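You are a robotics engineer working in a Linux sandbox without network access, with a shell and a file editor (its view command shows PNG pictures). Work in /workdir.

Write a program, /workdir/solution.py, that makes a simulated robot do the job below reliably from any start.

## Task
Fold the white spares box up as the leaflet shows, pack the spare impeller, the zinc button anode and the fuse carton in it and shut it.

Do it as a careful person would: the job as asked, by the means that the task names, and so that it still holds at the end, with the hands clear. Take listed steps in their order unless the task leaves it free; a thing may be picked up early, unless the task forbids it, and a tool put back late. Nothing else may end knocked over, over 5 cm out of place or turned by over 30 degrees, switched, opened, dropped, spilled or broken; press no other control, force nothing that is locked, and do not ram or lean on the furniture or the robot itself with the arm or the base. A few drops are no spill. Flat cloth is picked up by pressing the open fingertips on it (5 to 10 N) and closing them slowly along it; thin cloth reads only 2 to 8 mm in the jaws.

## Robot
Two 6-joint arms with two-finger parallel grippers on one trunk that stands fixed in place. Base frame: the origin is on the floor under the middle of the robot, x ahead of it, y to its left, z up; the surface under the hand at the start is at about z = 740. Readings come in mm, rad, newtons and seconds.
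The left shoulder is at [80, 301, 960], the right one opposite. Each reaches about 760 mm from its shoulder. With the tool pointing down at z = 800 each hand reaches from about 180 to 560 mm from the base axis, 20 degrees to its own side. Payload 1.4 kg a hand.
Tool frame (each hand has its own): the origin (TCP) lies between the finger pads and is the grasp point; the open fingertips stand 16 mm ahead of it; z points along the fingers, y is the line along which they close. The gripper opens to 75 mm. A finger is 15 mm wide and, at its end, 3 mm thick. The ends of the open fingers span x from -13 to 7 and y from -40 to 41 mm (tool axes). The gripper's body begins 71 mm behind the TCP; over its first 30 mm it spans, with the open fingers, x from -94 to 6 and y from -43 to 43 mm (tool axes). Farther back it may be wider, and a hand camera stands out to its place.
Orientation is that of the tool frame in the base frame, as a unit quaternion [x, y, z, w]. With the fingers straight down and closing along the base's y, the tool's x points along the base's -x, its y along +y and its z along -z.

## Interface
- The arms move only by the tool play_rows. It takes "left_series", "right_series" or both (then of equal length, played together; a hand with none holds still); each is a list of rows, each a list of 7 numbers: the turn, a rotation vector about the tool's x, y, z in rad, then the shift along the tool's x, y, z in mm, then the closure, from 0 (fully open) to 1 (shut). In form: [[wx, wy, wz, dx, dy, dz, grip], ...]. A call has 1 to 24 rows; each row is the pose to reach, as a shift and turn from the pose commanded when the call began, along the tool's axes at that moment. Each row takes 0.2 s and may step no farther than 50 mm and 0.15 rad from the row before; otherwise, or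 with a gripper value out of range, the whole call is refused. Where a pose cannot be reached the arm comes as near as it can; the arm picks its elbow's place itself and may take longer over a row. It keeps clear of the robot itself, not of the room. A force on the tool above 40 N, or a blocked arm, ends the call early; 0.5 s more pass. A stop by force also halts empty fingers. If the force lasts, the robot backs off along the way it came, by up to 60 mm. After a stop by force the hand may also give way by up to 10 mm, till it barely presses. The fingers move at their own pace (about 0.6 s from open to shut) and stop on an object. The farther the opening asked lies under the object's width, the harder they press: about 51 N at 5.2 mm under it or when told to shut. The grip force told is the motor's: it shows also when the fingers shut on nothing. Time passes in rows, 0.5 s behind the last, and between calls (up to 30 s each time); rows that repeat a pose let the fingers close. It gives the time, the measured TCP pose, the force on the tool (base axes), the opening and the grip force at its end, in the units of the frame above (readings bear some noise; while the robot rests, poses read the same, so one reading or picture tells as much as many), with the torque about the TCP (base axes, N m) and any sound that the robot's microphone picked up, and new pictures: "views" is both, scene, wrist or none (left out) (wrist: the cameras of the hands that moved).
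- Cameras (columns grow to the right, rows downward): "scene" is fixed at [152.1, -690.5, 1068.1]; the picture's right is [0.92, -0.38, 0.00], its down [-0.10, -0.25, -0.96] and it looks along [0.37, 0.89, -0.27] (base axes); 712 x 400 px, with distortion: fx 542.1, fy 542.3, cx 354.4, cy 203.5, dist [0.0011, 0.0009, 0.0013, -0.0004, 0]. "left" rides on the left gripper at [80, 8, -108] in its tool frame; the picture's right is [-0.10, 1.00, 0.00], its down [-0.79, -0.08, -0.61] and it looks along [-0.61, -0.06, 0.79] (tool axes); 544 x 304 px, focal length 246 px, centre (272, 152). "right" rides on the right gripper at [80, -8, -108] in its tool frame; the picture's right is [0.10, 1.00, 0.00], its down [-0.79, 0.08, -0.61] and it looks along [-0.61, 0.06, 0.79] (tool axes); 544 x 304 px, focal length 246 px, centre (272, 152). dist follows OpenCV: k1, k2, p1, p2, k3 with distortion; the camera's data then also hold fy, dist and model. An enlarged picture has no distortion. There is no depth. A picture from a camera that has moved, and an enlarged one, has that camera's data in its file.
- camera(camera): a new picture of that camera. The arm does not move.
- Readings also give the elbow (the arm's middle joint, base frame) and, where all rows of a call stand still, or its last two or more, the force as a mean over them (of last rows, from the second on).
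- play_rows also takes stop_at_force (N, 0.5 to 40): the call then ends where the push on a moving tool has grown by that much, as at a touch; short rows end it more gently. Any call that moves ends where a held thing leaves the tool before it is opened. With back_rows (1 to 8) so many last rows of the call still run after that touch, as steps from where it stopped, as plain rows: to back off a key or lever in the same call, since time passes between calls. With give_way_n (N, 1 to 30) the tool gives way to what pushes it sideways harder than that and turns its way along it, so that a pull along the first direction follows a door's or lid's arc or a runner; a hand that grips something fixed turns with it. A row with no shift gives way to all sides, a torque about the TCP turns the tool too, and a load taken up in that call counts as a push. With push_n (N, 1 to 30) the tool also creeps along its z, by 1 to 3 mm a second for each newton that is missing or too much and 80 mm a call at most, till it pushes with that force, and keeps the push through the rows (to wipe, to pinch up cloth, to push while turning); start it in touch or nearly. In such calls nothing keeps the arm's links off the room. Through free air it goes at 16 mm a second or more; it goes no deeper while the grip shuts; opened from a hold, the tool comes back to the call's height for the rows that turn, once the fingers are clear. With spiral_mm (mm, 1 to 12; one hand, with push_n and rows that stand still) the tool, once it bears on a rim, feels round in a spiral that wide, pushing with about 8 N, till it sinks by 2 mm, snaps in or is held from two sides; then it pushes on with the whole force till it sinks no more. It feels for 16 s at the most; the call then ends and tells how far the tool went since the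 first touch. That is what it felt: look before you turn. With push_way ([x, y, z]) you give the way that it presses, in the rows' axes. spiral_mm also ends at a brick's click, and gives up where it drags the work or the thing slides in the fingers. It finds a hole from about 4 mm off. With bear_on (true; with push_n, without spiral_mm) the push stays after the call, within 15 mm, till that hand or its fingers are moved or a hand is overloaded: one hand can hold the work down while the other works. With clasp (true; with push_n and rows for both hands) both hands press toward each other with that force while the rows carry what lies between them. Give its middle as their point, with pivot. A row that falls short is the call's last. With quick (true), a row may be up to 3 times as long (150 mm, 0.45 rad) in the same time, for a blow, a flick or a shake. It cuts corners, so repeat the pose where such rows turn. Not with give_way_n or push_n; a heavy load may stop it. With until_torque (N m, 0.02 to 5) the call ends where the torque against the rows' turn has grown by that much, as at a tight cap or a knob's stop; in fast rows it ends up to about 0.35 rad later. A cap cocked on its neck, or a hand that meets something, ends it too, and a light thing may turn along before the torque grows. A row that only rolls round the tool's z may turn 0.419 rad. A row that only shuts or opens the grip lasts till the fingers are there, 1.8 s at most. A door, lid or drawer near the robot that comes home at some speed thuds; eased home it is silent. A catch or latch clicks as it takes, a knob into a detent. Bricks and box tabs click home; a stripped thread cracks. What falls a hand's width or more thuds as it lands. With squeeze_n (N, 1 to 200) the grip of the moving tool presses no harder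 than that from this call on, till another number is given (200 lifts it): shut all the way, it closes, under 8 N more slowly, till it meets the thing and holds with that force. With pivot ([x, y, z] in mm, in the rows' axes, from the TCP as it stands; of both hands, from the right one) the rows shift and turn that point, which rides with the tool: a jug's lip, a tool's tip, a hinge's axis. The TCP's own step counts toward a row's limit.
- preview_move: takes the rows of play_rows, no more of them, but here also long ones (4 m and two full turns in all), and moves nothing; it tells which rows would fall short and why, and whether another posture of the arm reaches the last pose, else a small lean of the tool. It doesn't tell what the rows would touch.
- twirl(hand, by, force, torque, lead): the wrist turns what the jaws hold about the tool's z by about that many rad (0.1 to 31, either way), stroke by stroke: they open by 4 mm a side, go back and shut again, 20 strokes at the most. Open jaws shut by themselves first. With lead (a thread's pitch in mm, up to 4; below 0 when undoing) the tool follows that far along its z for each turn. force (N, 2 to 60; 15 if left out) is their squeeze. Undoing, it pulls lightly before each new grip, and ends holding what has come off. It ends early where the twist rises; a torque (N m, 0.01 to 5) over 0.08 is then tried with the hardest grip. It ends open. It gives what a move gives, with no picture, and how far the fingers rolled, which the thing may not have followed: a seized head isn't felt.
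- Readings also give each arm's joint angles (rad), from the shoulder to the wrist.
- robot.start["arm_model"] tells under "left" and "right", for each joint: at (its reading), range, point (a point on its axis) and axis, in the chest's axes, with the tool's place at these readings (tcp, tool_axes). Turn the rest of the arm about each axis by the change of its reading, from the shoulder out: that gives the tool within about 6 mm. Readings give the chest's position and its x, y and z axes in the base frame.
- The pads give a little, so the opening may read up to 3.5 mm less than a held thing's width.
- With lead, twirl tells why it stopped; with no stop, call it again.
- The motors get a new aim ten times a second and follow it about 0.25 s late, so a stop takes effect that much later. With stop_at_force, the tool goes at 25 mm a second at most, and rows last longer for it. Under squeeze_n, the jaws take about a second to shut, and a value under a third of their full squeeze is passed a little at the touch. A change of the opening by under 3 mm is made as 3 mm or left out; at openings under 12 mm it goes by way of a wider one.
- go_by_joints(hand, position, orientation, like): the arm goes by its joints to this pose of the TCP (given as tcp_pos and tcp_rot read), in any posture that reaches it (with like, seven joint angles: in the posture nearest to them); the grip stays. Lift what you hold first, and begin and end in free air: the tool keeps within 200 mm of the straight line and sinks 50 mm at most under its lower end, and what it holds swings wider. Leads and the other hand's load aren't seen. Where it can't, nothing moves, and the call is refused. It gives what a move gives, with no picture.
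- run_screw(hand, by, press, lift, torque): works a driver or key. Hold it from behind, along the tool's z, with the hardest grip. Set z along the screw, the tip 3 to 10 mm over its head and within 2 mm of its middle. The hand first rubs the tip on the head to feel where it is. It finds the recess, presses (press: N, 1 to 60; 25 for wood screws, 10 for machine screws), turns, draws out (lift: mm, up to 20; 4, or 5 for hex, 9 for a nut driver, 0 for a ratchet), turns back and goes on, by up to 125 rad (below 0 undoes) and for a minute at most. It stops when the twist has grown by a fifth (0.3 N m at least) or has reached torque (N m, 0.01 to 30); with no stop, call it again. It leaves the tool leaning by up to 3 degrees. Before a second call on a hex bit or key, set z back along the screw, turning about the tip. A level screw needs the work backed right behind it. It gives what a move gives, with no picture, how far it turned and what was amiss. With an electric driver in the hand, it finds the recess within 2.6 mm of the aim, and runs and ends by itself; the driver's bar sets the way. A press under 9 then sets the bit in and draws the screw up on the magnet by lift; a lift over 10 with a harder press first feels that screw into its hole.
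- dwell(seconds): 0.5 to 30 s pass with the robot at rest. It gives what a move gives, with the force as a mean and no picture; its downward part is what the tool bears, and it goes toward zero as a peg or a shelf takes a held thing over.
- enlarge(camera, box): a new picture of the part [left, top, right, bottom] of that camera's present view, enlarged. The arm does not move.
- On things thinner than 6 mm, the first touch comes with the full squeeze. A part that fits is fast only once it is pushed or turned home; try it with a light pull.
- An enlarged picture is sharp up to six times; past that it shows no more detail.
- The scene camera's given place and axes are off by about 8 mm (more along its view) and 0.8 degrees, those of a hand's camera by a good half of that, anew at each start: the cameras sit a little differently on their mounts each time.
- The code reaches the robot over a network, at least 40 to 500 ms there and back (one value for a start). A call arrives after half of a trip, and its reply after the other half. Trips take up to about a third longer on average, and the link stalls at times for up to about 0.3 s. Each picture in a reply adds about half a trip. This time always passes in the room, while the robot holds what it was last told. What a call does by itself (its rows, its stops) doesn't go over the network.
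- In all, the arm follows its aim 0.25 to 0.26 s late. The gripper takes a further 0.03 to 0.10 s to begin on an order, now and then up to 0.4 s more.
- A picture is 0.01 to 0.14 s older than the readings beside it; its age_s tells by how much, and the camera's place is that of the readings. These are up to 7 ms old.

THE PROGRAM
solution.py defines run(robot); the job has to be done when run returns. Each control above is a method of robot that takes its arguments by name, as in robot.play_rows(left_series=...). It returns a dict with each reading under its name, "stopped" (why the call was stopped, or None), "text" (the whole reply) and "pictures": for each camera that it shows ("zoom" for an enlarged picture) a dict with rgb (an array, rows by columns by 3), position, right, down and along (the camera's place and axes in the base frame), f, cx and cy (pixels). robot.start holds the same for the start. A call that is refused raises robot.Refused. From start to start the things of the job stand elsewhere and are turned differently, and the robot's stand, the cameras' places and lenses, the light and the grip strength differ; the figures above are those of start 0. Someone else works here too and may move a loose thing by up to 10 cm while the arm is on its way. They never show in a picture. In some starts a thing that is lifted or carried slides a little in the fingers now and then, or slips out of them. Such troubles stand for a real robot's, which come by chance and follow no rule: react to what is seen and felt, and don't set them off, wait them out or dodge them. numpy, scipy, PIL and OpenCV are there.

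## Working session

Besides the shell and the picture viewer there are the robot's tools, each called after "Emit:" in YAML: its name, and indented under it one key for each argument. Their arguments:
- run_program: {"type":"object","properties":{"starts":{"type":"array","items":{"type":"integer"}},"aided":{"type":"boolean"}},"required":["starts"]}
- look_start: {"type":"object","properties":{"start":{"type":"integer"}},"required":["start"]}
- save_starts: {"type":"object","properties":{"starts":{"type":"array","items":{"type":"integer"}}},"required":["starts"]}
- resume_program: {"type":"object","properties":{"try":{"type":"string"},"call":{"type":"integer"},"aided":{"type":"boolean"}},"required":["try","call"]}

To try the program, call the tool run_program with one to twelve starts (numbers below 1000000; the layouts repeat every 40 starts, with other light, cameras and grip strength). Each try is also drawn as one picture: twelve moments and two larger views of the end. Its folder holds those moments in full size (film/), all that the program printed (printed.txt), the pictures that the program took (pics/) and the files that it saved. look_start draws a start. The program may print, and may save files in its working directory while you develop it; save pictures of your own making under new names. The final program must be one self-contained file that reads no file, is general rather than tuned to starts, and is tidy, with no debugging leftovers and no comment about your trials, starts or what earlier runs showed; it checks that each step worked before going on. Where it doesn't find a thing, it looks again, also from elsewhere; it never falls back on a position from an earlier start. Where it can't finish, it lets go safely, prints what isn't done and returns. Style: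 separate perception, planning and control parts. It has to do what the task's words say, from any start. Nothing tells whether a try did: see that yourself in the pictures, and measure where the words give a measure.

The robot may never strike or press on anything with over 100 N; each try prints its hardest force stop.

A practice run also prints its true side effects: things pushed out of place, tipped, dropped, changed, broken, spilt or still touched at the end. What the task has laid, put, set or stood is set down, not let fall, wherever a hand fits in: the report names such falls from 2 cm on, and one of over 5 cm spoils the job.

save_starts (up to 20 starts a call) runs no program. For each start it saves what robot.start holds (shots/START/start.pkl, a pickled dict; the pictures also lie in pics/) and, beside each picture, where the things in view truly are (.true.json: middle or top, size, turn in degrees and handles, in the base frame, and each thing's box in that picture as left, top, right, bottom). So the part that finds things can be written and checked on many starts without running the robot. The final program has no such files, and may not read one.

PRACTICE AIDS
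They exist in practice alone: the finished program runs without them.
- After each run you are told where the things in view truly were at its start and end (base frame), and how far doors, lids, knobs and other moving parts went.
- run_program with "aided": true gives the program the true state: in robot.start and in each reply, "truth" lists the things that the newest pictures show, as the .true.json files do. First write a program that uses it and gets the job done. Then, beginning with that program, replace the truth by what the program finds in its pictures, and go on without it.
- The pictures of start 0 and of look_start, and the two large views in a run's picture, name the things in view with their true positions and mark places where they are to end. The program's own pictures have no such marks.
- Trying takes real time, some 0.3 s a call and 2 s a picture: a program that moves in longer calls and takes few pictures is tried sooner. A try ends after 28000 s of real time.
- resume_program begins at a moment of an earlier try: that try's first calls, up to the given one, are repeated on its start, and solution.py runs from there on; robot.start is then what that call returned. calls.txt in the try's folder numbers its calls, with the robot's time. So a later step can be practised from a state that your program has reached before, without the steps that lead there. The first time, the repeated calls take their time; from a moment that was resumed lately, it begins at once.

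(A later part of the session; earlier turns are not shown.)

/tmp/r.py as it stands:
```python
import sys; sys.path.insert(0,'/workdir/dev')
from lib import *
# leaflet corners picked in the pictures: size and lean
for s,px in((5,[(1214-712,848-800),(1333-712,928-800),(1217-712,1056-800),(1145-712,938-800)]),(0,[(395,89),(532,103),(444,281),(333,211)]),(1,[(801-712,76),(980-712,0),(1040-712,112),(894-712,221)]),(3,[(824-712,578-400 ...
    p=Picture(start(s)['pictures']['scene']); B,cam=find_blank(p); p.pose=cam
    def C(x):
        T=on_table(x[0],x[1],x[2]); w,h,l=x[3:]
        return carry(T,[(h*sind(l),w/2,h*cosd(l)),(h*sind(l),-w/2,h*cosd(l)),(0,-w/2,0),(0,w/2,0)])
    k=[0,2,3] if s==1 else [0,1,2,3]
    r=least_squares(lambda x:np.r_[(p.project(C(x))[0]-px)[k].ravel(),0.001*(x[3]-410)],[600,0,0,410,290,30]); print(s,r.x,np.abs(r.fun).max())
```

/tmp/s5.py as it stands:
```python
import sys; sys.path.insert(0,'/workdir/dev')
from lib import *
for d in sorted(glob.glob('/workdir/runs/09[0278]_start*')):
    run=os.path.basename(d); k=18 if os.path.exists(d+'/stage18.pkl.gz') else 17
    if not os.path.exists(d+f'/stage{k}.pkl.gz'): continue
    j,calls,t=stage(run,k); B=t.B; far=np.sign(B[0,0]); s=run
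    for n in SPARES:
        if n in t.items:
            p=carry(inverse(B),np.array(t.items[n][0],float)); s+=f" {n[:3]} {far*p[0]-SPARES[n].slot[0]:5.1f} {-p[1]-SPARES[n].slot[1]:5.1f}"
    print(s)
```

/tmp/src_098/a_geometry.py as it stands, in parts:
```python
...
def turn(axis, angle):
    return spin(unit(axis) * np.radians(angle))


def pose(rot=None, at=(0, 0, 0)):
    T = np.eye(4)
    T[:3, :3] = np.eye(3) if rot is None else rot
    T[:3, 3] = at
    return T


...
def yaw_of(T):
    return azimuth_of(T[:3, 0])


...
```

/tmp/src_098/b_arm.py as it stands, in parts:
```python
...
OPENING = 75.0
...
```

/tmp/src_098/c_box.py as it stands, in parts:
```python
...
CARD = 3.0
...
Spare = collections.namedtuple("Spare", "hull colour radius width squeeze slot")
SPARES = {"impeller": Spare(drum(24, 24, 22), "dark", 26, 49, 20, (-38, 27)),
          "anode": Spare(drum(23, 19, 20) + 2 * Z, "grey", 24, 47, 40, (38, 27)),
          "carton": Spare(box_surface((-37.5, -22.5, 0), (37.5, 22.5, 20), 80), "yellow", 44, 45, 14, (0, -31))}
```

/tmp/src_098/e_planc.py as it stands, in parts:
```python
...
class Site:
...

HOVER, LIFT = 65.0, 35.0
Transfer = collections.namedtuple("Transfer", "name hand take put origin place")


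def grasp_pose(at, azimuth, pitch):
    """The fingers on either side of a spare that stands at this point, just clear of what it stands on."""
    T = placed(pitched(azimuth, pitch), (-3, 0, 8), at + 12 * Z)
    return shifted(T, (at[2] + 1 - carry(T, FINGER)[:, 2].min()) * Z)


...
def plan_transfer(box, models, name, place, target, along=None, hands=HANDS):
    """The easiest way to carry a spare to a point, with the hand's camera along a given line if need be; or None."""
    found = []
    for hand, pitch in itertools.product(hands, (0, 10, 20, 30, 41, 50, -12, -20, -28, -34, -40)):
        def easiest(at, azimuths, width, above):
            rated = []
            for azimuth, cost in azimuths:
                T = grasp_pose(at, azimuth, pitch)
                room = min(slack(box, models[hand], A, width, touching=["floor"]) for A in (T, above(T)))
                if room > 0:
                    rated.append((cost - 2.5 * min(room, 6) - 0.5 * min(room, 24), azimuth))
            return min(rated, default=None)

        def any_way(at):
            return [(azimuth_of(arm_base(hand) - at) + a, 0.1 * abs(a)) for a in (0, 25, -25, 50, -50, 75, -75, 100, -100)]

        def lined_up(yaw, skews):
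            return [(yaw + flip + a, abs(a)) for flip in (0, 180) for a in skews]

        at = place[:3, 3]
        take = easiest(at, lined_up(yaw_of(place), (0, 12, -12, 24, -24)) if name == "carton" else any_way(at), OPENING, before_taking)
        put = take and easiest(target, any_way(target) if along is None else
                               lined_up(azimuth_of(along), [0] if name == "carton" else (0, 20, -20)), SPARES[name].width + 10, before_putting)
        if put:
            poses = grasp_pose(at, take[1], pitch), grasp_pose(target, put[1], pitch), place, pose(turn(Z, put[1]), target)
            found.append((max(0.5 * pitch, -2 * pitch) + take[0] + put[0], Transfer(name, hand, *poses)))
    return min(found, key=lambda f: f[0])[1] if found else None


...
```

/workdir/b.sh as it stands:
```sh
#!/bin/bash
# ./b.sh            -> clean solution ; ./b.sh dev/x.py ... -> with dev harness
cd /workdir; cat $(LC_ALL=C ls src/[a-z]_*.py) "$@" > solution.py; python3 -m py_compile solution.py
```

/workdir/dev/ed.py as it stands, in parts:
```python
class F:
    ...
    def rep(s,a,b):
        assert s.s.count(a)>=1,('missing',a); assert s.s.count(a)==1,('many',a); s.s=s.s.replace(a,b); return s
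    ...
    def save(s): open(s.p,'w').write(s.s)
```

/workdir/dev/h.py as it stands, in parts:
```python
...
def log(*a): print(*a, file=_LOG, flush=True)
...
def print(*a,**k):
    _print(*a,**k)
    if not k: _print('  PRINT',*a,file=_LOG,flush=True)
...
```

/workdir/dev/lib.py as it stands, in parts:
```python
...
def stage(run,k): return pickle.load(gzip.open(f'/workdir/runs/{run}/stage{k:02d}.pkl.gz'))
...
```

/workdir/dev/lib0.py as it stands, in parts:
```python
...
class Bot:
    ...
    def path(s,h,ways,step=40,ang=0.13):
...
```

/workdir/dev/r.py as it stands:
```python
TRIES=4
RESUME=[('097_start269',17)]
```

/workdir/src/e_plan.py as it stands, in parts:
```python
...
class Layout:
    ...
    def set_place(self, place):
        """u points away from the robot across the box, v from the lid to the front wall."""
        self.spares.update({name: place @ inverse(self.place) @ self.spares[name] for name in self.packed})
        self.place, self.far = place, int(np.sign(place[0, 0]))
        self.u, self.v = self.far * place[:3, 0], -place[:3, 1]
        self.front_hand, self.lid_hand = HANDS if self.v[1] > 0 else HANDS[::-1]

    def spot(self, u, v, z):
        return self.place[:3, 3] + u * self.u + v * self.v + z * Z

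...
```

```bash
cd /workdir && cat > /tmp/t5.py <<'EOF'
import sys; sys.path.insert(0,'dev')
from ed import F
F('src/c_box.py').rep("(-38, 27)","(-38, 24)").rep("(38, 27)","(40, 24)").save()
F('src/e_planc.py').rep('''HOVER, LIFT = 65.0, 35.0
''','''HOVER, LIFT = 65.0, 35.0
AIMED, HELD = -3.0, 1.0  # a spare's place along the tool's x; with its shade it looks a little farther off than it is
''').rep('''def grasp_pose(at, azimuth, pitch):''','''def grasp_pose(at, azimuth, pitch, x):''').rep("(-3, 0, 8), at + 12 * Z)","(x, 0, 8), at + 12 * Z)").rep(
"def easiest(at, azimuths, width, above):","def easiest(at, x, azimuths, width, above):").rep('''                T = grasp_pose(at, azimuth, pitch)
''','''                T = grasp_pose(at, azimuth, pitch, x)
''').rep('''        take = easiest(at, lined_up(yaw_of(place), (0, 12, -12, 24, -24)) if name == "carton" else any_way(at), OPENING, before_taking)
        put = take and easiest(target, any_way(target) if along is None else
''','''        take = easiest(at, AIMED, lined_up(yaw_of(place), (0, 12, -12, 24, -24)) if name == "carton" else any_way(at), OPENING, before_taking)
        put = take and easiest(target, HELD, any_way(target) if along is None else
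''').rep('''            poses = grasp_pose(at, take[1], pitch), grasp_pose(target, put[1], pitch), place, pose(turn(Z, put[1]), target)
''','''            poses = grasp_pose(at, take[1], pitch, AIMED), grasp_pose(target, put[1], pitch, HELD), place, pose(turn(Z, put[1]), target)
''').save()
EOF
python3 /tmp/t5.py; grep -n "grasp_pose" src/*.py dev/mock2.py dev/h.py; cat > /tmp/s7.py <<'EOF'
import sys; sys.path.insert(0,'/workdir/dev')
from lib import *
for d in sorted(glob.glob('/workdir/runs/09[78]_start*')):
    run=os.path.basename(d)
    if not os.path.exists(d+'/stage15.pkl.gz'): continue
    j,calls,t=stage(run,15); j.set_place(j.sites['shut'].place); s=run
    for n in SPARES:
        place=j.spares.pop(n); tr=plan_transfer(j,j.models,n,place,j.spot(*SPARES[n].slot,CARD),j.u if n=='carton' else j.v)
        s+=f" {n[:3]} "+(f"{tr.hand[0]}{np.degrees(np.arccos(-tr.take[2,2])):.0f}" if tr else 'NONE')
        j.spares[n]=tr.place if tr else pose(np.eye(3),j.spot(*SPARES[n].slot,CARD))
    print(s, '|', ' '.join(l.split()[1][:3]+('-' if 'None' in l else l.split()[5].strip(',')) for l in open(d+'/log.txt') if l.startswith('  grasp')),flush=True)
EOF
timeout 560 python3 /tmp/s7.py
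```

```text
src/e_planc.py:182:def grasp_pose(at, azimuth, pitch, x):
src/e_planc.py:203:                T = grasp_pose(at, azimuth, pitch, x)
src/e_planc.py:220:            poses = grasp_pose(at, take[1], pitch, AIMED), grasp_pose(target, put[1], pitch, HELD), place, pose(turn(Z, put[1]), target)
097_start240 imp l0 ano l20 car r20 | imp0 ano20 car20
097_start241 imp l30 ano l0 car r10 | car0 imp30 ano0 car10
097_start242 imp l0 ano l0 car r20 | car0 imp0 ano0 car20
097_start244 imp l0 ano l20 car r20 | car0 imp0 ano20 ano20 car20
097_start245 imp l0 ano l0 car r20 | imp0 ano0 car10
097_start246 imp l0 ano l0 car r10 | car12 ano0 imp0 ano0 car10
097_start250 imp l0 ano l0 car r20 | car0 ano0 imp0 ano0 car20
097_start259 imp l30 ano l0 car r20 | car0 imp30 ano0 car10
097_start263 imp l0 ano NONE car r20 | imp10 ano- ano50 ano0 car20
097_start264 imp l20 ano l41 car r20 | car30 imp20 ano41 car10
097_start266 imp l30 ano l0 car r20 | car0 imp30 ano0 car10
097_start269 imp r20 ano r0 car r30 | imp20 ano30 imp20 ano0
098_start291 imp l0 ano l0 car r20 | car0 imp0 ano0 car10
098_start293 imp l10 ano l30 car r20 | car0 imp10 ano30 car10
098_start305 imp l0 ano l0 car r20 | car0 imp0 ano0 car20
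098_start307 imp l0 ano l0 car r20 | car0 imp0 ano0 car10
098_start308 imp l0 ano NONE car r10 | car0 imp0 imp0 ano- ano20 ano0 car10
098_start310 imp l10 ano l0 car r20 | ano0 imp10 ano0 car20
098_start311 imp l0 ano l0 car r20 | car0 imp0 ano0 car20
098_start312 imp l0 ano l0 car r20 | ano0 imp0 ano0 car20
098_start315 imp l0 ano l0 car r20 | car0 ano0 imp0 ano0 car10
098_start316 imp l20 ano l30 car r20 | ano0 imp20 ano41 car10
098_start317 imp l20 ano l20 car r20 | car0 imp10 ano20 car10
```

```bash
cd /workdir && printf "TRIES=4\n" > dev/r.py && ./b.sh dev/h.py dev/r.py
cp /tmp/s5.py dev/placed.py
```

```text
(no output)
```

Emit:
run_program:
  starts: [323,332,338,340,354,358,349,327,328,329,334,335]
  aided: true

```text
start 323: the program ran to its end; ended at 1415 s after 503 calls; force stops 0; side effects: none; picture: runs/100_start323/film.png
truly, at the start (base frame, mm): white spares box middle [453.0, 16.0, 741.0], turned 28.0 degrees; spare impeller middle [489.0, 472.0, 751.0], turned -115.0 degrees; white spares box inside top [452.0, 18.0, 743.0], turned 28.0 degrees; zinc button anode middle [648.0, 288.0, 750.0], turned 3.0 degrees; fuse carton middle [576.0, -324.0, 750.0], turned -6.0 degrees; white spares box lid middle [359.0, 194.0, 741.0], turned to 0.0 degrees (shut 90.0, open 0.0); white spares box lid flap middle [316.0, 277.0, 741.0], turned to 0.0 degrees (shut 90.0, open 0.0); white spares box left lid wing middle [258.0, 145.0, 741.0], turned to 0.0 degrees (shut 90.0, open 0.0); white spares box right lid wing middle [457.0, 250.0, 741.0], turned to 0.0 degrees (shut 90.0, open 0.0); white spares box back wall middle [405.0, 108.0, 741.0], turned to -0.0 degrees (shut 90.0, open 0.0); white spares box left side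 middle [344.0, -41.0, 741.0], turned to 0.0 degrees (shut 90.0, open 0.0); white spares box left back ear middle [296.0, 50.0, 741.0], turned to 0.0 degrees (shut 90.0, open 0.0); white spares box right back ear middle [514.0, 164.0, 741.0], turned to 0.0 degrees (shut 90.0, open 0.0); white spares box left front ear middle [392.0, -132.0, 741.0], turned to -0.0 degrees (shut 90.0, open 0.0); white spares box front wall middle [501.0, -75.0, 741.0], turned to -0.0 degrees (shut 90.0, open 0.0); white spares box right side middle [562.0, 74.0, 741.0], turned to 0.0 degrees (shut 90.0, open 0.0)
truly, at the end (base frame, mm): white spares box middle [383.0, -116.0, 741.0], turned -6.0 degrees; white spares box wall top middle [375.0, -189.0, 795.0], turned to 88.6 degrees (shut 90.0, open 0.0); white spares box front wall middle [375.0, -192.0, 768.0], turned to 89.5 degrees (shut 90.0, open 0.0); white spares box lid flap middle [376.0, -180.0, 775.0], turned to 88.2 degrees (shut 90.0, open 0.0); white spares box inner wall middle [375.0, -185.0, 769.0], turned to 90.7 degrees (shut 90.0, open 0.0)
truly, parts that move: white spares box lid turns from 90 (shut) to 0 (open) degrees: 0 at the start, -1.1 to 91.4 on the way, 91.4 at the end; white spares box lid flap turns from 90 (shut) to 0 (open) degrees: 0 at the start, -15.9 to 123.1 on the way, 88.2 at the end; white spares box left lid wing turns from 90 (shut) to 0 (open) degrees: 0 at the start, 0 to 148.8 on the way, 88.6 at the end; white spares box right lid wing turns from 90 (shut) to 0 (open) degrees: 0 at the start, 0 to 150.6 on the way, 89.3 at the end; white spares box back wall turns from 90 (shut) to 0 (open) degrees: -0 at the start, -1 to 90.5 on the way, 87.5 at the end; white spares box left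 side turns from 90 (shut) to 0 (open) degrees: 0 at the start, 0 to 147.2 on the way, 89.3 at the end; white spares box left back ear turns from 90 (shut) to 0 (open) degrees: 0 at the start, -29.2 to 146.4 on the way, 89.4 at the end; white spares box right back ear turns from 90 (shut) to 0 (open) degrees: 0 at the start, -27.5 to 145.2 on the way, 89.4 at the end
ALL DONE 501

start 332: the program ran to its end; ended at 1405 s after 487 calls; force stops 0; side effects: none; picture: runs/100_start332/film.png
truly, at the start (base frame, mm): white spares box middle [394.0, 52.0, 741.0], turned 178.0 degrees; spare impeller middle [368.0, 318.0, 751.0], turned 151.0 degrees; white spares box inside top [394.0, 50.0, 743.0], turned 178.0 degrees; zinc button anode middle [454.0, 359.0, 750.0], turned 8.0 degrees; fuse carton middle [525.0, -412.0, 750.0], turned 80.0 degrees; white spares box inner wall middle [401.0, 214.0, 741.0], turned to -0.0 degrees (shut 90.0, open 0.0); white spares box wall top middle [400.0, 185.0, 741.0], turned to -0.0 degrees (shut 90.0, open 0.0); white spares box front wall middle [398.0, 155.0, 741.0], turned to -0.0 degrees (shut 90.0, open 0.0); white spares box right lid wing middle [274.0, -148.0, 741.0], turned to 0.0 degrees (shut 90.0, open 0.0); white spares box lid middle [386.0, -149.0, 741.0], turned to 0.0 degrees (shut 90.0, open 0.0); white spares box right front ear middle [276.0, 159.0, 741.0], turned to -0.0 degrees (shut 90.0, open 0.0); white spares box right back ear middle [267.0, -46.0, 741.0], turned to 0.0 degrees (shut 90.0, open 0.0); white spares box back wall middle [390.0, -51.0, 741.0], turned to -0.0 degrees (shut 90.0, open 0.0); white spares box lid flap middle [382.0, -243.0, 741.0], turned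 to 0.0 degrees (shut 90.0, open 0.0); white spares box left front ear middle [521.0, 149.0, 741.0], turned to -0.0 degrees (shut 90.0, open 0.0); white spares box right side middle [271.0, 57.0, 741.0], turned to 0.0 degrees (shut 90.0, open 0.0)
truly, at the end (base frame, mm): 
truly, parts that move: white spares box inner wall turns from 90 (shut) to 0 (open) degrees: -0 at the start, -0 to 108.4 on the way, 90 at the end; white spares box wall top turns from 90 (shut) to 0 (open) degrees: -0 at the start, -0.1 to 98 on the way, 89.2 at the end; white spares box front wall turns from 90 (shut) to 0 (open) degrees: -0 at the start, -0.1 to 90.5 on the way, 89.5 at the end; white spares box right lid wing turns from 90 (shut) to 0 (open) degrees: 0 at the start, 0 to 150.4 on the way, 89.7 at the end; white spares box lid turns from 90 (shut) to 0 (open) degrees: 0 at the start, -0.2 to 92.2 on the way, 92.2 at the end; white spares box right front ear turns from 90 (shut) to 0 (open) degrees: -0 at the start, -34 to 145 on the way, 89.6 at the end; white spares box right back ear turns from 90 (shut) to 0 (open) degrees: 0 at the start, -33.1 to 145.1 on the way, 89.5 at the end; white spares box back wall turns from 90 (shut) to 0 (open) degrees: -0 at the start, -1.1 to 90.5 on the way, 87.6 at the end
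A try failed, as stopped in row 1 (right hand): the held thing left the tool; the commanded pose is now the measured one
ALL DONE 486

start 338: the program ran to its end; ended at 1625 s after 539 calls; force stops 4, the hardest at 40 N; side effects: none; picture: runs/100_start338/film.png
truly, at the start (base frame, mm): white spares box middle [362.0, 74.0, 741.0], turned -154.0 degrees; spare impeller middle [548.0, 431.0, 751.0], turned 5.0 degrees; white spares box inside top [363.0, 72.0, 743.0], turned -154.0 degrees; zinc button anode middle [349.0, 401.0, 750.0], turned -58.0 degrees; fuse carton middle [312.0, -291.0, 750.0], turned 34.0 degrees; white spares box right side middle [251.0, 21.0, 741.0], turned to 0.0 degrees (shut 90.0, open 0.0); white spares box right back ear middle [296.0, -72.0, 741.0], turned to 0.0 degrees (shut 90.0, open 0.0); white spares box inner wall middle [292.0, 220.0, 741.0], turned to -0.0 degrees (shut 90.0, open 0.0); white spares box wall top middle [305.0, 194.0, 741.0], turned to -0.0 degrees (shut 90.0, open 0.0); white spares box front wall middle [318.0, 167.0, 741.0], turned to -0.0 degrees (shut 90.0, open 0.0); white spares box back wall middle [407.0, -19.0, 741.0], turned to -0.0 degrees (shut 90.0, open 0.0); white spares box right front ear middle [207.0, 113.0, 741.0], turned to -0.0 degrees (shut 90.0, open 0.0); white spares box left front ear middle [429.0, 219.0, 741.0], turned to -0.0 degrees (shut 90.0, open 0.0); white spares box right lid wing middle [349.0, -159.0, 741.0], turned to 0.0 degrees (shut 90.0, open 0.0); white spares box lid middle [449.0, -108.0, 741.0], turned to 0.0 degrees (shut 90.0, open 0.0); white spares box left side middle [474.0, 127.0, 741.0], turned to 0.0 degrees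 (shut 90.0, open 0.0)
truly, at the end (base frame, mm): white spares box wall top middle [420.0, 176.0, 795.0], turned to 87.8 degrees (shut 90.0, open 0.0)
truly, parts that move: white spares box right side turns from 90 (shut) to 0 (open) degrees: 0 at the start, 0 to 145.7 on the way, 89.2 at the end; white spares box right back ear turns from 90 (shut) to 0 (open) degrees: 0 at the start, -26.5 to 146.9 on the way, 89.4 at the end; white spares box inner wall turns from 90 (shut) to 0 (open) degrees: -0 at the start, -0.1 to 109.2 on the way, 91.5 at the end; white spares box wall top turns from 90 (shut) to 0 (open) degrees: -0 at the start, -0 to 98.3 on the way, 87.8 at the end; white spares box front wall turns from 90 (shut) to 0 (open) degrees: -0 at the start, -0.1 to 90.5 on the way, 89.5 at the end; white spares box back wall turns from 90 (shut) to 0 (open) degrees: -0 at the start, -1.1 to 90.5 on the way, 87.5 at the end; white spares box right front ear turns from 90 (shut) to 0 (open) degrees: -0 at the start, -27.4 to 145.7 on the way, 89.6 at the end; white spares box left front ear turns from 90 (shut) to 0 (open) degrees: -0 at the start, -28.3 to 145.4 on the way, 89.6 at the end
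A try failed, as the right hand is held up on its way
While drawing back: stopped in row 13 (right hand): the force on the tool passed its limit at 40 N (the readings are from after the stop); the commanded pose is now the measured one
A try failed, as stopped in row 6 (right hand): the force on the tool passed its limit at 40 N (the readings are from after the stop); the commanded pose is now the measured one
While drawing back: stopped in row 9 (right hand): the force on the tool passed its limit at 40 N (the readings are from after the stop); the commanded pose is now the measured one
ALL DONE 538

start 340: the program ran to its end; ended at 1440 s after 540 calls; force stops 0; side effects: none; picture: runs/100_start340/film.png
truly, at the start (base frame, mm): white spares box middle [339.0, 166.0, 741.0], turned 178.0 degrees; spare impeller middle [489.0, 546.0, 751.0], turned -40.0 degrees; white spares box inside top [339.0, 164.0, 743.0], turned 178.0 degrees; zinc button anode middle [224.0, 421.0, 750.0], turned 175.0 degrees; fuse carton middle [431.0, -268.0, 750.0], turned -171.0 degrees; white spares box inner wall middle [344.0, 328.0, 741.0], turned to -0.0 degrees (shut 90.0, open 0.0); white spares box right back ear middle [213.0, 67.0, 741.0], turned to 0.0 degrees (shut 90.0, open 0.0); white spares box back wall middle [336.0, 62.0, 741.0], turned to -0.0 degrees (shut 90.0, open 0.0); white spares box wall top middle [343.0, 299.0, 741.0], turned to -0.0 degrees (shut 90.0, open 0.0); white spares box right lid wing middle [221.0, -35.0, 741.0], turned to 0.0 degrees (shut 90.0, open 0.0); white spares box lid middle [333.0, -36.0, 741.0], turned to 0.0 degrees (shut 90.0, open 0.0); white spares box front wall middle [342.0, 269.0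, 741.0], turned to -0.0 degrees (shut 90.0, open 0.0); white spares box right side middle [216.0, 169.0, 741.0], turned to 0.0 degrees (shut 90.0, open 0.0); white spares box right front ear middle [219.0, 272.0, 741.0], turned to -0.0 degrees (shut 90.0, open 0.0); white spares box left front ear middle [465.0, 264.0, 741.0], turned to -0.0 degrees (shut 90.0, open 0.0); white spares box lid flap middle [330.0, -129.0, 741.0], turned to 0.0 degrees (shut 90.0, open 0.0)
truly, at the end (base frame, mm): white spares box wall top middle [399.0, 191.0, 795.0], turned to 87.8 degrees (shut 90.0, open 0.0); white spares box front wall middle [398.0, 195.0, 768.0], turned to 89.5 degrees (shut 90.0, open 0.0); white spares box lid flap middle [400.0, 183.0, 778.0], turned to 89.1 degrees (shut 90.0, open 0.0); white spares box inner wall middle [399.0, 187.0, 769.0], turned to 91.5 degrees (shut 90.0, open 0.0)
truly, parts that move: white spares box inner wall turns from 90 (shut) to 0 (open) degrees: -0 at the start, -0 to 109.4 on the way, 91.5 at the end; white spares box right back ear turns from 90 (shut) to 0 (open) degrees: 0 at the start, -28.1 to 146.2 on the way, 89.4 at the end; white spares box back wall turns from 90 (shut) to 0 (open) degrees: -0 at the start, -0.9 to 90.5 on the way, 87.4 at the end; white spares box wall top turns from 90 (shut) to 0 (open) degrees: -0 at the start, -0 to 98.3 on the way, 87.8 at the end; white spares box right lid wing turns from 90 (shut) to 0 (open) degrees: 0 at the start, 0 to 149.7 on the way, 89.3 at the end; white spares box lid turns from 90 (shut) to 0 (open) degrees: 0 at the start, -0.3 to 90.2 on the way, 90.2 at the end; white spares box front wall turns from 90 (shut) to 0 (open) degrees: -0 at the start,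 -0.1 to 90.5 on the way, 89.5 at the end; white spares box right side turns from 90 (shut) to 0 (open) degrees: 0 at the start, 0 to 146.9 on the way, 89.3 at the end
ALL DONE 539

start 354: the program ran to its end; ended at 1219 s after 427 calls; force stops 0; side effects: none; picture: runs/100_start354/film.png
truly, at the start (base frame, mm): white spares box middle [480.0, 103.0, 741.0], turned 157.0 degrees; spare impeller middle [503.0, 462.0, 751.0], turned -174.0 degrees; white spares box inside top [480.0, 101.0, 743.0], turned 157.0 degrees; zinc button anode middle [541.0, 367.0, 750.0], turned -130.0 degrees; fuse carton middle [597.0, -127.0, 750.0], turned 11.0 degrees; white spares box right lid wing middle [298.0, -43.0, 741.0], turned to 0.0 degrees (shut 90.0, open 0.0); white spares box right back ear middle [327.0, 55.0, 741.0], turned to 0.0 degrees (shut 90.0, open 0.0); white spares box lid middle [403.0, -83.0, 741.0], turned to 0.0 degrees (shut 90.0, open 0.0); white spares box back wall middle [441.0, 7.0, 741.0], turned to -0.0 degrees (shut 90.0, open 0.0); white spares box right side middle [367.0, 150.0, 741.0], turned to 0.0 degrees (shut 90.0, open 0.0); white spares box lid flap middle [367.0, -169.0, 741.0], turned to 0.0 degrees (shut 90.0, open 0.0); white spares box left lid wing middle [505.0, -129.0, 741.0], turned to 0.0 degrees (shut 90.0, open 0.0); white spares box right front ear middle [407.0, 245.0, 741.0], turned to -0.0 degrees (shut 90.0, open 0.0); white spares box left back ear middle [554.0, -39.0, 741.0], turned to 0.0 degrees (shut 90.0, open 0.0); white spares box front wall middle [520.0, 198.0, 741.0], turned to -0.0 degrees (shut 90.0, open 0.0); white spares box left side middle [594.0, 55.0, 741.0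], turned to 0.0 degrees (shut 90.0, open 0.0)
truly, at the end (base frame, mm): white spares box middle [397.0, 99.0, 741.0], turned -173.0 degrees; spare impeller middle [354.0, 116.0, 754.0], turned 80.0 degrees; white spares box inside top [397.0, 97.0, 743.0], turned -173.0 degrees; zinc button anode middle [434.0, 121.0, 753.0], turned 138.0 degrees; fuse carton middle [597.0, -127.0, 750.0], turned 11.0 degrees; white spares box right side middle [301.0, 87.0, 768.0], turned to 89.2 degrees (shut 90.0, open 0.0); white spares box wall top middle [388.0, 172.0, 795.0], turned to 87.1 degrees (shut 90.0, open 0.0); white spares box lid flap middle [424.0, -133.0, 870.0], turned to 72.4 degrees (shut 90.0, open 0.0); white spares box inner wall middle [389.0, 168.0, 769.0], turned to 92.1 degrees (shut 90.0, open 0.0); white spares box front wall middle [388.0, 175.0, 768.0], turned to 89.5 degrees (shut 90.0, open 0.0); white spares box right back ear middle [339.0, 17.0, 768.0], turned to 87.1 degrees (shut 90.0, open 0.0); white spares box left lid wing middle [509.0, -62.0, 826.0], turned to 89.4 degrees (shut 90.0, open 0.0); white spares box lid middle [418.0, -82.0, 807.0], turned to 8.8 degrees (shut 90.0, open 0.0); white spares box back wall middle [409.0, -1.0, 754.0], turned to 27.0 degrees (shut 90.0, open 0.0); white spares box right lid wing middle [326.0, -84.0, 826.0], turned to 88.9 degrees (shut 90.0, open 0.0); white spares box left back ear middle [473.0, 32.0, 768.0], turned to 86.8 degrees (shut 90.0, open 0.0)
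truly, parts that move: white spares box right lid wing turns from 90 (shut) to 0 (open) degrees: 0 at the start, 0 to 149 on the way, 88.9 at the end; white spares box right back ear turns from 90 (shut) to 0 (open) degrees: 0 at the start, -29.9 to 146.4 on the way, 87.1 at the end; white spares box lid turns from 90 (shut) to 0 (open) degrees: 0 at the start, -0.3 to 27.2 on the way, 8.8 at the end; white spares box back wall turns from 90 (shut) to 0 (open) degrees: -0 at the start, -0.7 to 40.5 on the way, 27 at the end; white spares box right side turns from 90 (shut) to 0 (open) degrees: 0 at the start, 0 to 147.3 on the way, 89.2 at the end; white spares box lid flap turns from 90 (shut) to 0 (open) degrees: 0 at the start, -16.7 to 121.9 on the way, 72.4 at the end; white spares box left lid wing turns from 90 (shut) to 0 (open) degrees: 0 at the start, 0 to 149.8 on the way, 89.4 at the end; white spares box right front ear turns from 90 (shut) to 0 (open) degrees: -0 at the start, -31.2 to 145.1 on the way, 89.6 at the end
FAILED pack the carton 427 Trouble('the carton is out of reach')

start 358: the program ran to its end; ended at 1362 s after 497 calls; force stops 0; side effects: none; picture: runs/100_start358/film.png
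truly, at the start (base frame, mm): white spares box middle [479.0, 147.0, 741.0], turned -166.0 degrees; spare impeller middle [325.0, 467.0, 751.0], turned 86.0 degrees; white spares box inside top [480.0, 145.0, 743.0], turned -166.0 degrees; zinc button anode middle [538.0, 502.0, 750.0], turned 51.0 degrees; fuse carton middle [466.0, -329.0, 750.0], turned -126.0 degrees; white spares box right back ear middle [385.0, 17.0, 741.0], turned to 0.0 degrees (shut 90.0, open 0.0); white spares box right lid wing middle [420.0, -79.0, 741.0], turned to 0.0 degrees (shut 90.0, open 0.0); white spares box right side middle [360.0, 117.0, 741.0], turned to 0.0 degrees (shut 90.0, open 0.0); white spares box right front ear middle [335.0, 216.0, 741.0], turned to -0.0 degrees (shut 90.0, open 0.0); white spares box wall top middle [447.0, 276.0, 741.0], turned to -0.0 degrees (shut 90.0, open 0.0); white spares box back wall middle [504.0, 46.0, 741.0], turned to -0.0 degrees (shut 90.0, open 0.0); white spares box inner wall middle [440.0, 304.0, 741.0], turned to -0.0 degrees (shut 90.0, open 0.0); white spares box front wall middle [454.0, 247.0, 741.0], turned to -0.0 degrees (shut 90.0, open 0.0); white spares box lid middle [528.0, -49.0, 741.0], turned to 0.0 degrees (shut 90.0, open 0.0); white spares box lid flap middle [551.0, -139.0, 741.0], turned to 0.0 degrees (shut 90.0, open 0.0); white spares box left front ear middle [574.0, 276.0, 741.0], turned to -0.0 degrees (shut 90.0, open 0.0)
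truly, at the end (base frame, mm): white spares box wall top middle [406.0, 181.0, 795.0], turned to 88.0 degrees (shut 90.0, open 0.0)
truly, parts that move: white spares box right back ear turns from 90 (shut) to 0 (open) degrees: 0 at the start, -27.9 to 145.8 on the way, 89.4 at the end; white spares box right lid wing turns from 90 (shut) to 0 (open) degrees: 0 at the start, 0 to 150.1 on the way, 89.4 at the end; white spares box right side turns from 90 (shut) to 0 (open) degrees: 0 at the start, 0 to 146.6 on the way, 89.4 at the end; white spares box right front ear turns from 90 (shut) to 0 (open) degrees: -0 at the start, -28 to 145.2 on the way, 89.6 at the end; white spares box wall top turns from 90 (shut) to 0 (open) degrees: -0 at the start, -0 to 98.1 on the way, 88 at the end; white spares box back wall turns from 90 (shut) to 0 (open) degrees: -0 at the start, -0.7 to 90.5 on the way, 87.5 at the end; white spares box inner wall turns from 90 (shut) to 0 (open) degrees: -0 at the start, -0 to 110 on the way, 91.2 at the end; white spares box front wall turns from 90 (shut) to 0 (open) degrees: -0 at the start, -0.1 to 90.5 on the way, 89.5 at the end
ALL DONE 496

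start 349: the program ran to its end; ended at 1730 s after 612 calls; force stops 0; side effects: none; picture: runs/100_start349/film.png
truly, at the start (base frame, mm): white spares box middle [294.0, -216.0, 741.0], turned -55.0 degrees; spare impeller middle [310.0, 36.0, 751.0], turned -51.0 degrees; white spares box inside top [295.0, -215.0, 743.0], turned -55.0 degrees; zinc button anode middle [572.0, -14.0, 750.0], turned -95.0 degrees; white spares box left back ear middle [307.0, -56.0, 741.0], turned to 0.0 degrees (shut 90.0, open 0.0); white spares box right front ear middle [281.0, -376.0, 741.0], turned to -0.0 degrees (shut 90.0, open 0.0); white spares box right side middle [365.0, -317.0, 741.0], turned to 0.0 degrees (shut 90.0, open 0.0); white spares box left side middle [223.0, -115.0, 741.0], turned to 0.0 degrees (shut 90.0, open 0.0); white spares box front wall middle [210.0, -275.0, 741.0], turned to -0.0 degrees (shut 90.0, open 0.0); white spares box left lid wing middle [396.0, -6.0, 741.0], turned to 0.0 degrees (shut 90.0, open 0.0); white spares box wall top middle [185.0, -293.0, 741.0], turned to -0.0 degrees (shut 90.0, open 0.0); white spares box inner wall middle [161.0, -310.0, 741.0], turned to -0.0 degrees (shut 90.0, open 0.0); white spares box back wall middle [378.0, -156.0, 741.0], turned to -0.0 degrees (shut 90.0, open 0.0); white spares box right back ear middle [449.0, -257.0, 741.0], turned to 0.0 degrees (shut 90.0, open 0.0); white spares box left front ear middle [139.0, -174.0, 741.0], turned to -0.0 degrees (shut 90.0, open 0.0); white spares box lid middle [458.0, -100.0, 741.0], turned to 0.0 degrees (shut 90.0, open 0.0)
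truly, at the end (base frame, mm): white spares box middle [455.0, -42.0, 741.0], turned -1.0 degrees
truly, parts that move: white spares box left back ear turns from 90 (shut) to 0 (open) degrees: 0 at the start, -26.9 to 146.1 on the way, 89.5 at the end; white spares box right front ear turns from 90 (shut) to 0 (open) degrees: -0 at the start, -26.7 to 145.6 on the way, 89.6 at the end; white spares box right side turns from 90 (shut) to 0 (open) degrees: 0 at the start, 0 to 145.4 on the way, 89.5 at the end; white spares box left side turns from 90 (shut) to 0 (open) degrees: 0 at the start, 0 to 145.9 on the way, 89.5 at the end; white spares box front wall turns from 90 (shut) to 0 (open) degrees: -0 at the start, -0.1 to 90.5 on the way, 89.5 at the end; white spares box left lid wing turns from 90 (shut) to 0 (open) degrees: 0 at the start, 0 to 149.3 on the way, 89 at the end; white spares box wall top turns from 90 (shut) to 0 (open) degrees: -0 at the start, -0 to 98.2 on the way, 87.9 at the end; white spares box inner wall turns from 90 (shut) to 0 (open) degrees: -0 at the start, -0 to 110.1 on the way, 91.4 at the end
ALL DONE 611

start 327: the program ran to its end; ended at 2677 s after 955 calls; force stops 0; side effects: spares box lid is still touched; picture: runs/100_start327/film.png
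truly, at the start (base frame, mm): white spares box middle [331.0, 147.0, 741.0], turned 172.0 degrees; spare impeller middle [236.0, 454.0, 751.0], turned -159.0 degrees; white spares box inside top [330.0, 145.0, 743.0], turned 172.0 degrees; zinc button anode middle [420.0, 381.0, 750.0], turned -71.0 degrees; fuse carton middle [283.0, -278.0, 750.0], turned -17.0 degrees; white spares box back wall middle [316.0, 44.0, 741.0], turned to -0.0 degrees (shut 90.0, open 0.0); white spares box right back ear middle [195.0, 62.0, 741.0], turned to 0.0 degrees (shut 90.0, open 0.0); white spares box lid middle [303.0, -53.0, 741.0], turned to 0.0 degrees (shut 90.0, open 0.0); white spares box right lid wing middle [191.0, -40.0, 741.0], turned to 0.0 degrees (shut 90.0, open 0.0); white spares box right side middle [209.0, 164.0, 741.0], turned to 0.0 degrees (shut 90.0, open 0.0); white spares box left back ear middle [438.0, 28.0, 741.0], turned to 0.0 degrees (shut 90.0, open 0.0); white spares box left lid wing middle [414.0, -71.0, 741.0], turned to 0.0 degrees (shut 90.0, open 0.0); white spares box right front ear middle [223.0, 265.0, 741.0], turned to -0.0 degrees (shut 90.0, open 0.0); white spares box lid flap middle [290.0, -145.0, 741.0], turned to 0.0 degrees (shut 90.0, open 0.0); white spares box wall top middle [349.0, 279.0, 741.0], turned to -0.0 degrees (shut 90.0, open 0.0); white spares box inner wall middle [353.0, 308.0, 741.0], turned to -0.0 degrees (shut 90.0, open 0.0)
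truly, at the end (base frame, mm): white spares box middle [344.0, 223.0, 741.0], turned -174.0 degrees; spare impeller middle [298.0, 235.0, 754.0], turned 153.0 degrees; white spares box inside top [344.0, 221.0, 743.0], turned -174.0 degrees; zinc button anode middle [375.0, 269.0, 753.0], turned 145.0 degrees; fuse carton middle [357.0, 207.0, 753.0], turned 26.0 degrees; white spares box lid middle [350.0, 172.0, 813.0], turned to 106.6 degrees (shut 90.0, open 0.0); white spares box wall top middle [336.0, 296.0, 795.0], turned to 83.3 degrees (shut 90.0, open 0.0); white spares box inner wall middle [337.0, 292.0, 769.0], turned to 95.8 degrees (shut 90.0, open 0.0); white spares box back wall middle [354.0, 128.0, 760.0], turned to 44.4 degrees (shut 90.0, open 0.0); white spares box front wall middle [336.0, 299.0, 768.0], turned to 89.5 degrees (shut 90.0, open 0.0); white spares box lid flap middle [343.0, 232.0, 870.0], turned to -65.5 degrees (shut 90.0, open 0.0); white spares box left front ear middle [404.0, 303.0, 769.0], turned to 89.6 degrees (shut 90.0, open 0.0); white spares box right back ear middle [284.0, 150.0, 767.0], turned to 103.2 degrees (shut 90.0, open 0.0); white spares box left lid wing middle [437.0, 194.0, 797.0], turned to 97.6 degrees (shut 90.0, open 0.0); white spares box left side middle [441.0, 233.0, 768.0], turned to 88.8 degrees (shut 90.0, open 0.0); white spares box right side middle [249.0, 213.0, 768.0], turned to 91.1 degrees (shut 90.0, open 0.0)
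truly, parts that move: white spares box back wall turns from 90 (shut) to 0 (open) degrees: -0 at the start, -0.7 to 85.5 on the way, 44.4 at the end; white spares box right back ear turns from 90 (shut) to 0 (open) degrees: 0 at the start, -28.6 to 172 on the way, 103.2 at the end; white spares box lid turns from 90 (shut) to 0 (open) degrees: 0 at the start, -3.3 to 125.3 on the way, 106.6 at the end; white spares box right lid wing turns from 90 (shut) to 0 (open) degrees: 0 at the start, 0 to 150.4 on the way, 53.5 at the end; white spares box right side turns from 90 (shut) to 0 (open) degrees: 0 at the start, 0 to 147 on the way, 91.1 at the end; white spares box left back ear turns from 90 (shut) to 0 (open) degrees: 0 at the start, -27.6 to 172 on the way, 172 at the end; white spares box left lid wing turns from 90 (shut) to 0 (open) degrees: 0 at the start, 0 to 150.3 on the way, 97.6 at the end; white spares box right front ear turns from 90 (shut) to 0 (open) degrees: -0 at the start, -30 to 145.3 on the way, 89.6 at the end
A try failed, as stopped in row 5 (right hand): the held thing left the tool; the commanded pose is now the measured one
A try failed, as the box has been moved
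A try failed, as stopped in row 7 (left hand): the held thing left the tool; the commanded pose is now the measured one
A try failed, as the lid does not stay shut
A try failed, as the lid does not stay shut
A try failed, as the lid does not stay shut
A try failed, as the flap does not go into the box
FAILED shut the box 955 Trouble('all tries have failed')

start 328: the program ran to its end; ended at 1553 s after 573 calls; force stops 0; side effects: none; picture: runs/100_start328/film.png
truly, at the start (base frame, mm): white spares box middle [462.0, -68.0, 741.0], turned 49.0 degrees; spare impeller middle [495.0, 400.0, 751.0], turned 98.0 degrees; white spares box inside top [460.0, -67.0, 743.0], turned 49.0 degrees; zinc button anode middle [499.0, 273.0, 750.0], turned -99.0 degrees; fuse carton middle [568.0, -474.0, 750.0], turned 176.0 degrees; white spares box left back ear middle [304.0, -94.0, 741.0], turned to 0.0 degrees (shut 90.0, open 0.0); white spares box left side middle [381.0, -161.0, 741.0], turned to 0.0 degrees (shut 90.0, open 0.0); white spares box left lid wing middle [233.0, -19.0, 741.0], turned to 0.0 degrees (shut 90.0, open 0.0); white spares box back wall middle [383.0, -1.0, 741.0], turned to 0.0 degrees (shut 90.0, open 0.0); white spares box left front ear middle [459.0, -228.0, 741.0], turned to -0.0 degrees (shut 90.0, open 0.0); white spares box lid middle [309.0, 64.0, 741.0], turned to -0.0 degrees (shut 90.0, open 0.0); white spares box front wall middle [540.0, -136.0, 741.0], turned to -0.0 degrees (shut 90.0, open 0.0); white spares box wall top middle [562.0, -155.0, 741.0], turned to -0.0 degrees (shut 90.0, open 0.0); white spares box lid flap middle [239.0, 125.0, 741.0], turned to 0.0 degrees (shut 90.0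, open 0.0); white spares box inner wall middle [585.0, -174.0, 741.0], turned to 0.0 degrees (shut 90.0, open 0.0); white spares box right back ear middle [465.0, 92.0, 741.0], turned to 0.0 degrees (shut 90.0, open 0.0)
truly, at the end (base frame, mm): white spares box middle [413.0, -110.0, 741.0], turned -6.0 degrees
truly, parts that move: white spares box left back ear turns from 90 (shut) to 0 (open) degrees: 0 at the start, -28.1 to 146.6 on the way, 89.4 at the end; white spares box left side turns from 90 (shut) to 0 (open) degrees: 0 at the start, 0 to 146.9 on the way, 89.4 at the end; white spares box left lid wing turns from 90 (shut) to 0 (open) degrees: 0 at the start, 0 to 150.4 on the way, 89.2 at the end; white spares box back wall turns from 90 (shut) to 0 (open) degrees: 0 at the start, -1.2 to 90.5 on the way, 87.5 at the end; white spares box left front ear turns from 90 (shut) to 0 (open) degrees: -0 at the start, -30 to 145.3 on the way, 89.6 at the end; white spares box lid turns from 90 (shut) to 0 (open) degrees: -0 at the start, -0.4 to 91.6 on the way, 91.5 at the end; white spares box front wall turns from 90 (shut) to 0 (open) degrees: -0 at the start, -0.1 to 90.5 on the way, 89.5 at the end; white spares box wall top turns from 90 (shut) to 0 (open) degrees: -0 at the start, -0 to 98.2 on the way, 88.3 at the end
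ALL DONE 572

start 329: the program ran to its end; ended at 1537 s after 554 calls; force stops 0; side effects: none; picture: runs/100_start329/film.png
truly, at the start (base frame, mm): white spares box middle [391.0, 144.0, 741.0], turned 19.0 degrees; spare impeller middle [457.0, 510.0, 751.0], turned 47.0 degrees; white spares box inside top [390.0, 146.0, 743.0], turned 19.0 degrees; zinc button anode middle [359.0, 543.0, 750.0], turned -155.0 degrees; fuse carton middle [440.0, -245.0, 750.0], turned 153.0 degrees; white spares box left front ear middle [309.0, 7.0, 741.0], turned to -0.0 degrees (shut 90.0, open 0.0); white spares box lid middle [324.0, 334.0, 741.0], turned to 0.0 degrees (shut 90.0, open 0.0); white spares box lid flap middle [293.0, 422.0, 741.0], turned to 0.0 degrees (shut 90.0, open 0.0); white spares box right lid wing middle [429.0, 374.0, 741.0], turned to 0.0 degrees (shut 90.0, open 0.0); white spares box left side middle [275.0, 103.0, 741.0], turned to 0.0 degrees (shut 90.0, open 0.0); white spares box back wall middle [357.0, 241.0, 741.0], turned to -0.0 degrees (shut 90.0, open 0.0); white spares box left lid wing middle [217.0, 300.0, 741.0], turned to 0.0 degrees (shut 90.0, open 0.0); white spares box front wall middle [425.0, 47.0, 741.0], turned to -0.0 degrees (shut 90.0, open 0.0); white spares box right back ear middle [473.0, 282.0, 741.0], turned to 0.0 degrees (shut 90.0, open 0.0); white spares box wall top middle [435.0, 18.0, 741.0], turned to -0.0 degrees (shut 90.0, open 0.0); white spares box inner wall middle [445.0, -9.0, 741.0], turned to -0.0 degrees (shut 90.0, open 0.0)
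truly, at the end (base frame, mm): white spares box wall top middle [390.0, -198.0, 795.0], turned to 88.4 degrees (shut 90.0, open 0.0); white spares box front wall middle [390.0, -201.0, 768.0], turned to 89.5 degrees (shut 90.0, open 0.0); white spares box inner wall middle [390.0, -194.0, 769.0], turned to 90.9 degrees (shut 90.0, open 0.0); white spares box lid flap middle [391.0, -190.0, 771.0], turned to 86.9 degrees (shut 90.0, open 0.0)
truly, parts that move: white spares box left front ear turns from 90 (shut) to 0 (open) degrees: -0 at the start, -55.8 to 145.5 on the way, 89.6 at the end; white spares box lid turns from 90 (shut) to 0 (open) degrees: 0 at the start, -0.3 to 92.9 on the way, 92.9 at the end; white spares box lid flap turns from 90 (shut) to 0 (open) degrees: 0 at the start, -17.7 to 124.5 on the way, 86.9 at the end; white spares box right lid wing turns from 90 (shut) to 0 (open) degrees: 0 at the start, -0.7 to 149.6 on the way, 89.2 at the end; white spares box left side turns from 90 (shut) to 0 (open) degrees: 0 at the start, 0 to 154 on the way, 89.8 at the end; white spares box back wall turns from 90 (shut) to 0 (open) degrees: -0 at the start, -0.4 to 90.4 on the way, 87.6 at the end; white spares box left lid wing turns from 90 (shut) to 0 (open) degrees: 0 at the start, 0 to 151.3 on the way, 90.2 at the end; white spares box front wall turns from 90 (shut) to 0 (open) degrees: -0 at the start, -0.1 to 90.5 on the way, 89.5 at the end
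ALL DONE 552

start 334: the program ran to its end; ended at 1473 s after 541 calls; force stops 0; side effects: none; picture: runs/100_start334/film.png
truly, at the start (base frame, mm): white spares box middle [296.0, 214.0, 741.0], turned 172.0 degrees; spare impeller middle [250.0, 466.0, 751.0], turned -64.0 degrees; white spares box inside top [296.0, 213.0, 743.0], turned 172.0 degrees; zinc button anode middle [430.0, 540.0, 750.0], turned 163.0 degrees; fuse carton middle [349.0, -258.0, 750.0], turned -70.0 degrees; white spares box lid middle [267.0, 15.0, 741.0], turned to 0.0 degrees (shut 90.0, open 0.0); white spares box back wall middle [281.0, 112.0, 741.0], turned to -0.0 degrees (shut 90.0, open 0.0); white spares box left lid wing middle [378.0, -4.0, 741.0], turned to 0.0 degrees (shut 90.0, open 0.0); white spares box right lid wing middle [156.0, 28.0, 741.0], turned to 0.0 degrees (shut 90.0, open 0.0); white spares box lid flap middle [253.0, -77.0, 741.0], turned to 0.0 degrees (shut 90.0, open 0.0); white spares box left back ear middle [403.0, 95.0, 741.0], turned to 0.0 degrees (shut 90.0, open 0.0); white spares box right back ear middle [160.0, 131.0, 741.0], turned to 0.0 degrees (shut 90.0, open 0.0); white spares box right front ear middle [190.0, 334.0, 741.0], turned to -0.0 degrees (shut 90.0, open 0.0); white spares box front wall middle [311.0, 317.0, 741.0], turned to -0.0 degrees (shut 90.0, open 0.0); white spares box wall top middle [316.0, 346.0, 741.0], turned to -0.0 degrees (shut 90.0, open 0.0); white spares box inner wall middle [320.0, 375.0, 741.0], turned to -0.0 degrees (shut 90.0, open 0.0)
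truly, at the end (base frame, mm): white spares box middle [388.0, 159.0, 741.0], turned -175.0 degrees; white spares box right front ear middle [314.0, 226.0, 768.0], turned to 89.6 degrees (shut 90.0, open 0.0); white spares box wall top middle [381.0, 232.0, 795.0], turned to 88.9 degrees (shut 90.0, open 0.0); white spares box front wall middle [380.0, 236.0, 768.0], turned to 89.5 degrees (shut 90.0, open 0.0); white spares box lid flap middle [382.0, 224.0, 772.0], turned to 87.3 degrees (shut 90.0, open 0.0)
truly, parts that move: white spares box lid turns from 90 (shut) to 0 (open) degrees: 0 at the start, -0.3 to 92.4 on the way, 92.4 at the end; white spares box back wall turns from 90 (shut) to 0 (open) degrees: -0 at the start, -0.4 to 90.5 on the way, 87.6 at the end; white spares box left lid wing turns from 90 (shut) to 0 (open) degrees: 0 at the start, -0.1 to 150.4 on the way, 89.7 at the end; white spares box right lid wing turns from 90 (shut) to 0 (open) degrees: 0 at the start, 0 to 149.6 on the way, 89.2 at the end; white spares box lid flap turns from 90 (shut) to 0 (open) degrees: 0 at the start, -19.5 to 121.9 on the way, 87.3 at the end; white spares box left back ear turns from 90 (shut) to 0 (open) degrees: 0 at the start, -27.6 to 145 on the way, 89.5 at the end; white spares box right back ear turns from 90 (shut) to 0 (open) degrees: 0 at the start, -31.3 to 145.6 on the way, 89.5 at the end; white spares box right front ear turns from 90 (shut) to 0 (open) degrees: -0 at the start, -32.4 to 145.1 on the way, 89.6 at the end
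A try failed, as the carton is not in the jaws
ALL DONE 540

start 335: the program ran to its end; ended at 1545 s after 541 calls; force stops 1, the hardest at 40 N; side effects: none; picture: runs/100_start335/film.png
truly, at the start (base frame, mm): white spares box middle [313.0, 9.0, 741.0], turned -2.0 degrees; spare impeller middle [251.0, 411.0, 751.0], turned 81.0 degrees; white spares box inside top [313.0, 11.0, 743.0], turned -2.0 degrees; zinc button anode middle [447.0, 291.0, 750.0], turned 150.0 degrees; fuse carton middle [347.0, -368.0, 750.0], turned 78.0 degrees; white spares box lid flap middle [324.0, 304.0, 741.0], turned to 0.0 degrees (shut 90.0, open 0.0); white spares box lid middle [321.0, 210.0, 741.0], turned to 0.0 degrees (shut 90.0, open 0.0); white spares box right lid wing middle [433.0, 209.0, 741.0], turned to 0.0 degrees (shut 90.0, open 0.0); white spares box left lid wing middle [209.0, 218.0, 741.0], turned to 0.0 degrees (shut 90.0, open 0.0); white spares box back wall middle [317.0, 112.0, 741.0], turned to -0.0 degrees (shut 90.0, open 0.0); white spares box front wall middle [309.0, -94.0, 741.0], turned to -0.0 degrees (shut 90.0, open 0.0); white spares box wall top middle [308.0, -124.0, 741.0], turned to -0.0 degrees (shut 90.0, open 0.0); white spares box left front ear middle [186.0, -88.0, 741.0], turned to -0.0 degrees (shut 90.0, open 0.0); white spares box inner wall middle [307.0, -153.0, 741.0], turned to -0.0 degrees (shut 90.0, open 0.0); white spares box right back ear middle [440.0, 107.0, 741.0], turned to 0.0 degrees (shut 90.0, open 0.0); white spares box left side middle [190.0, 14.0, 741.0], turned to 0.0 degrees (shut 90.0, open 0.0)
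truly, at the end (base frame, mm): white spares box wall top middle [397.0, -194.0, 795.0], turned to 88.0 degrees (shut 90.0, open 0.0); white spares box front wall middle [396.0, -197.0, 768.0], turned to 89.5 degrees (shut 90.0, open 0.0); white spares box inner wall middle [397.0, -190.0, 769.0], turned to 91.3 degrees (shut 90.0, open 0.0); white spares box lid flap middle [398.0, -186.0, 771.0], turned to 86.8 degrees (shut 90.0, open 0.0)
truly, parts that move: white spares box lid flap turns from 90 (shut) to 0 (open) degrees: 0 at the start, -15.5 to 122.7 on the way, 86.8 at the end; white spares box lid turns from 90 (shut) to 0 (open) degrees: 0 at the start, -3.8 to 93 on the way, 93 at the end; white spares box right lid wing turns from 90 (shut) to 0 (open) degrees: 0 at the start, -0.1 to 149.4 on the way, 89.2 at the end; white spares box left lid wing turns from 90 (shut) to 0 (open) degrees: 0 at the start, 0 to 150.5 on the way, 89.7 at the end; white spares box back wall turns from 90 (shut) to 0 (open) degrees: -0 at the start, -1.2 to 90.5 on the way, 87.6 at the end; white spares box front wall turns from 90 (shut) to 0 (open) degrees: -0 at the start, -0.1 to 90.4 on the way, 89.5 at the end; white spares box wall top turns from 90 (shut) to 0 (open) degrees: -0 at the start, -0 to 97.7 on the way, 88 at the end; white spares box left front ear turns from 90 (shut) to 0 (open) degrees: -0 at the start, -40.2 to 145.8 on the way, 89.6 at the end
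A try failed, as the anode is not in the jaws
A try failed, as stopped in row 8 (right hand): the force on the tool passed its limit at 40 N (the readings are from after the stop); the commanded pose is now the measured one
ALL DONE 539
```

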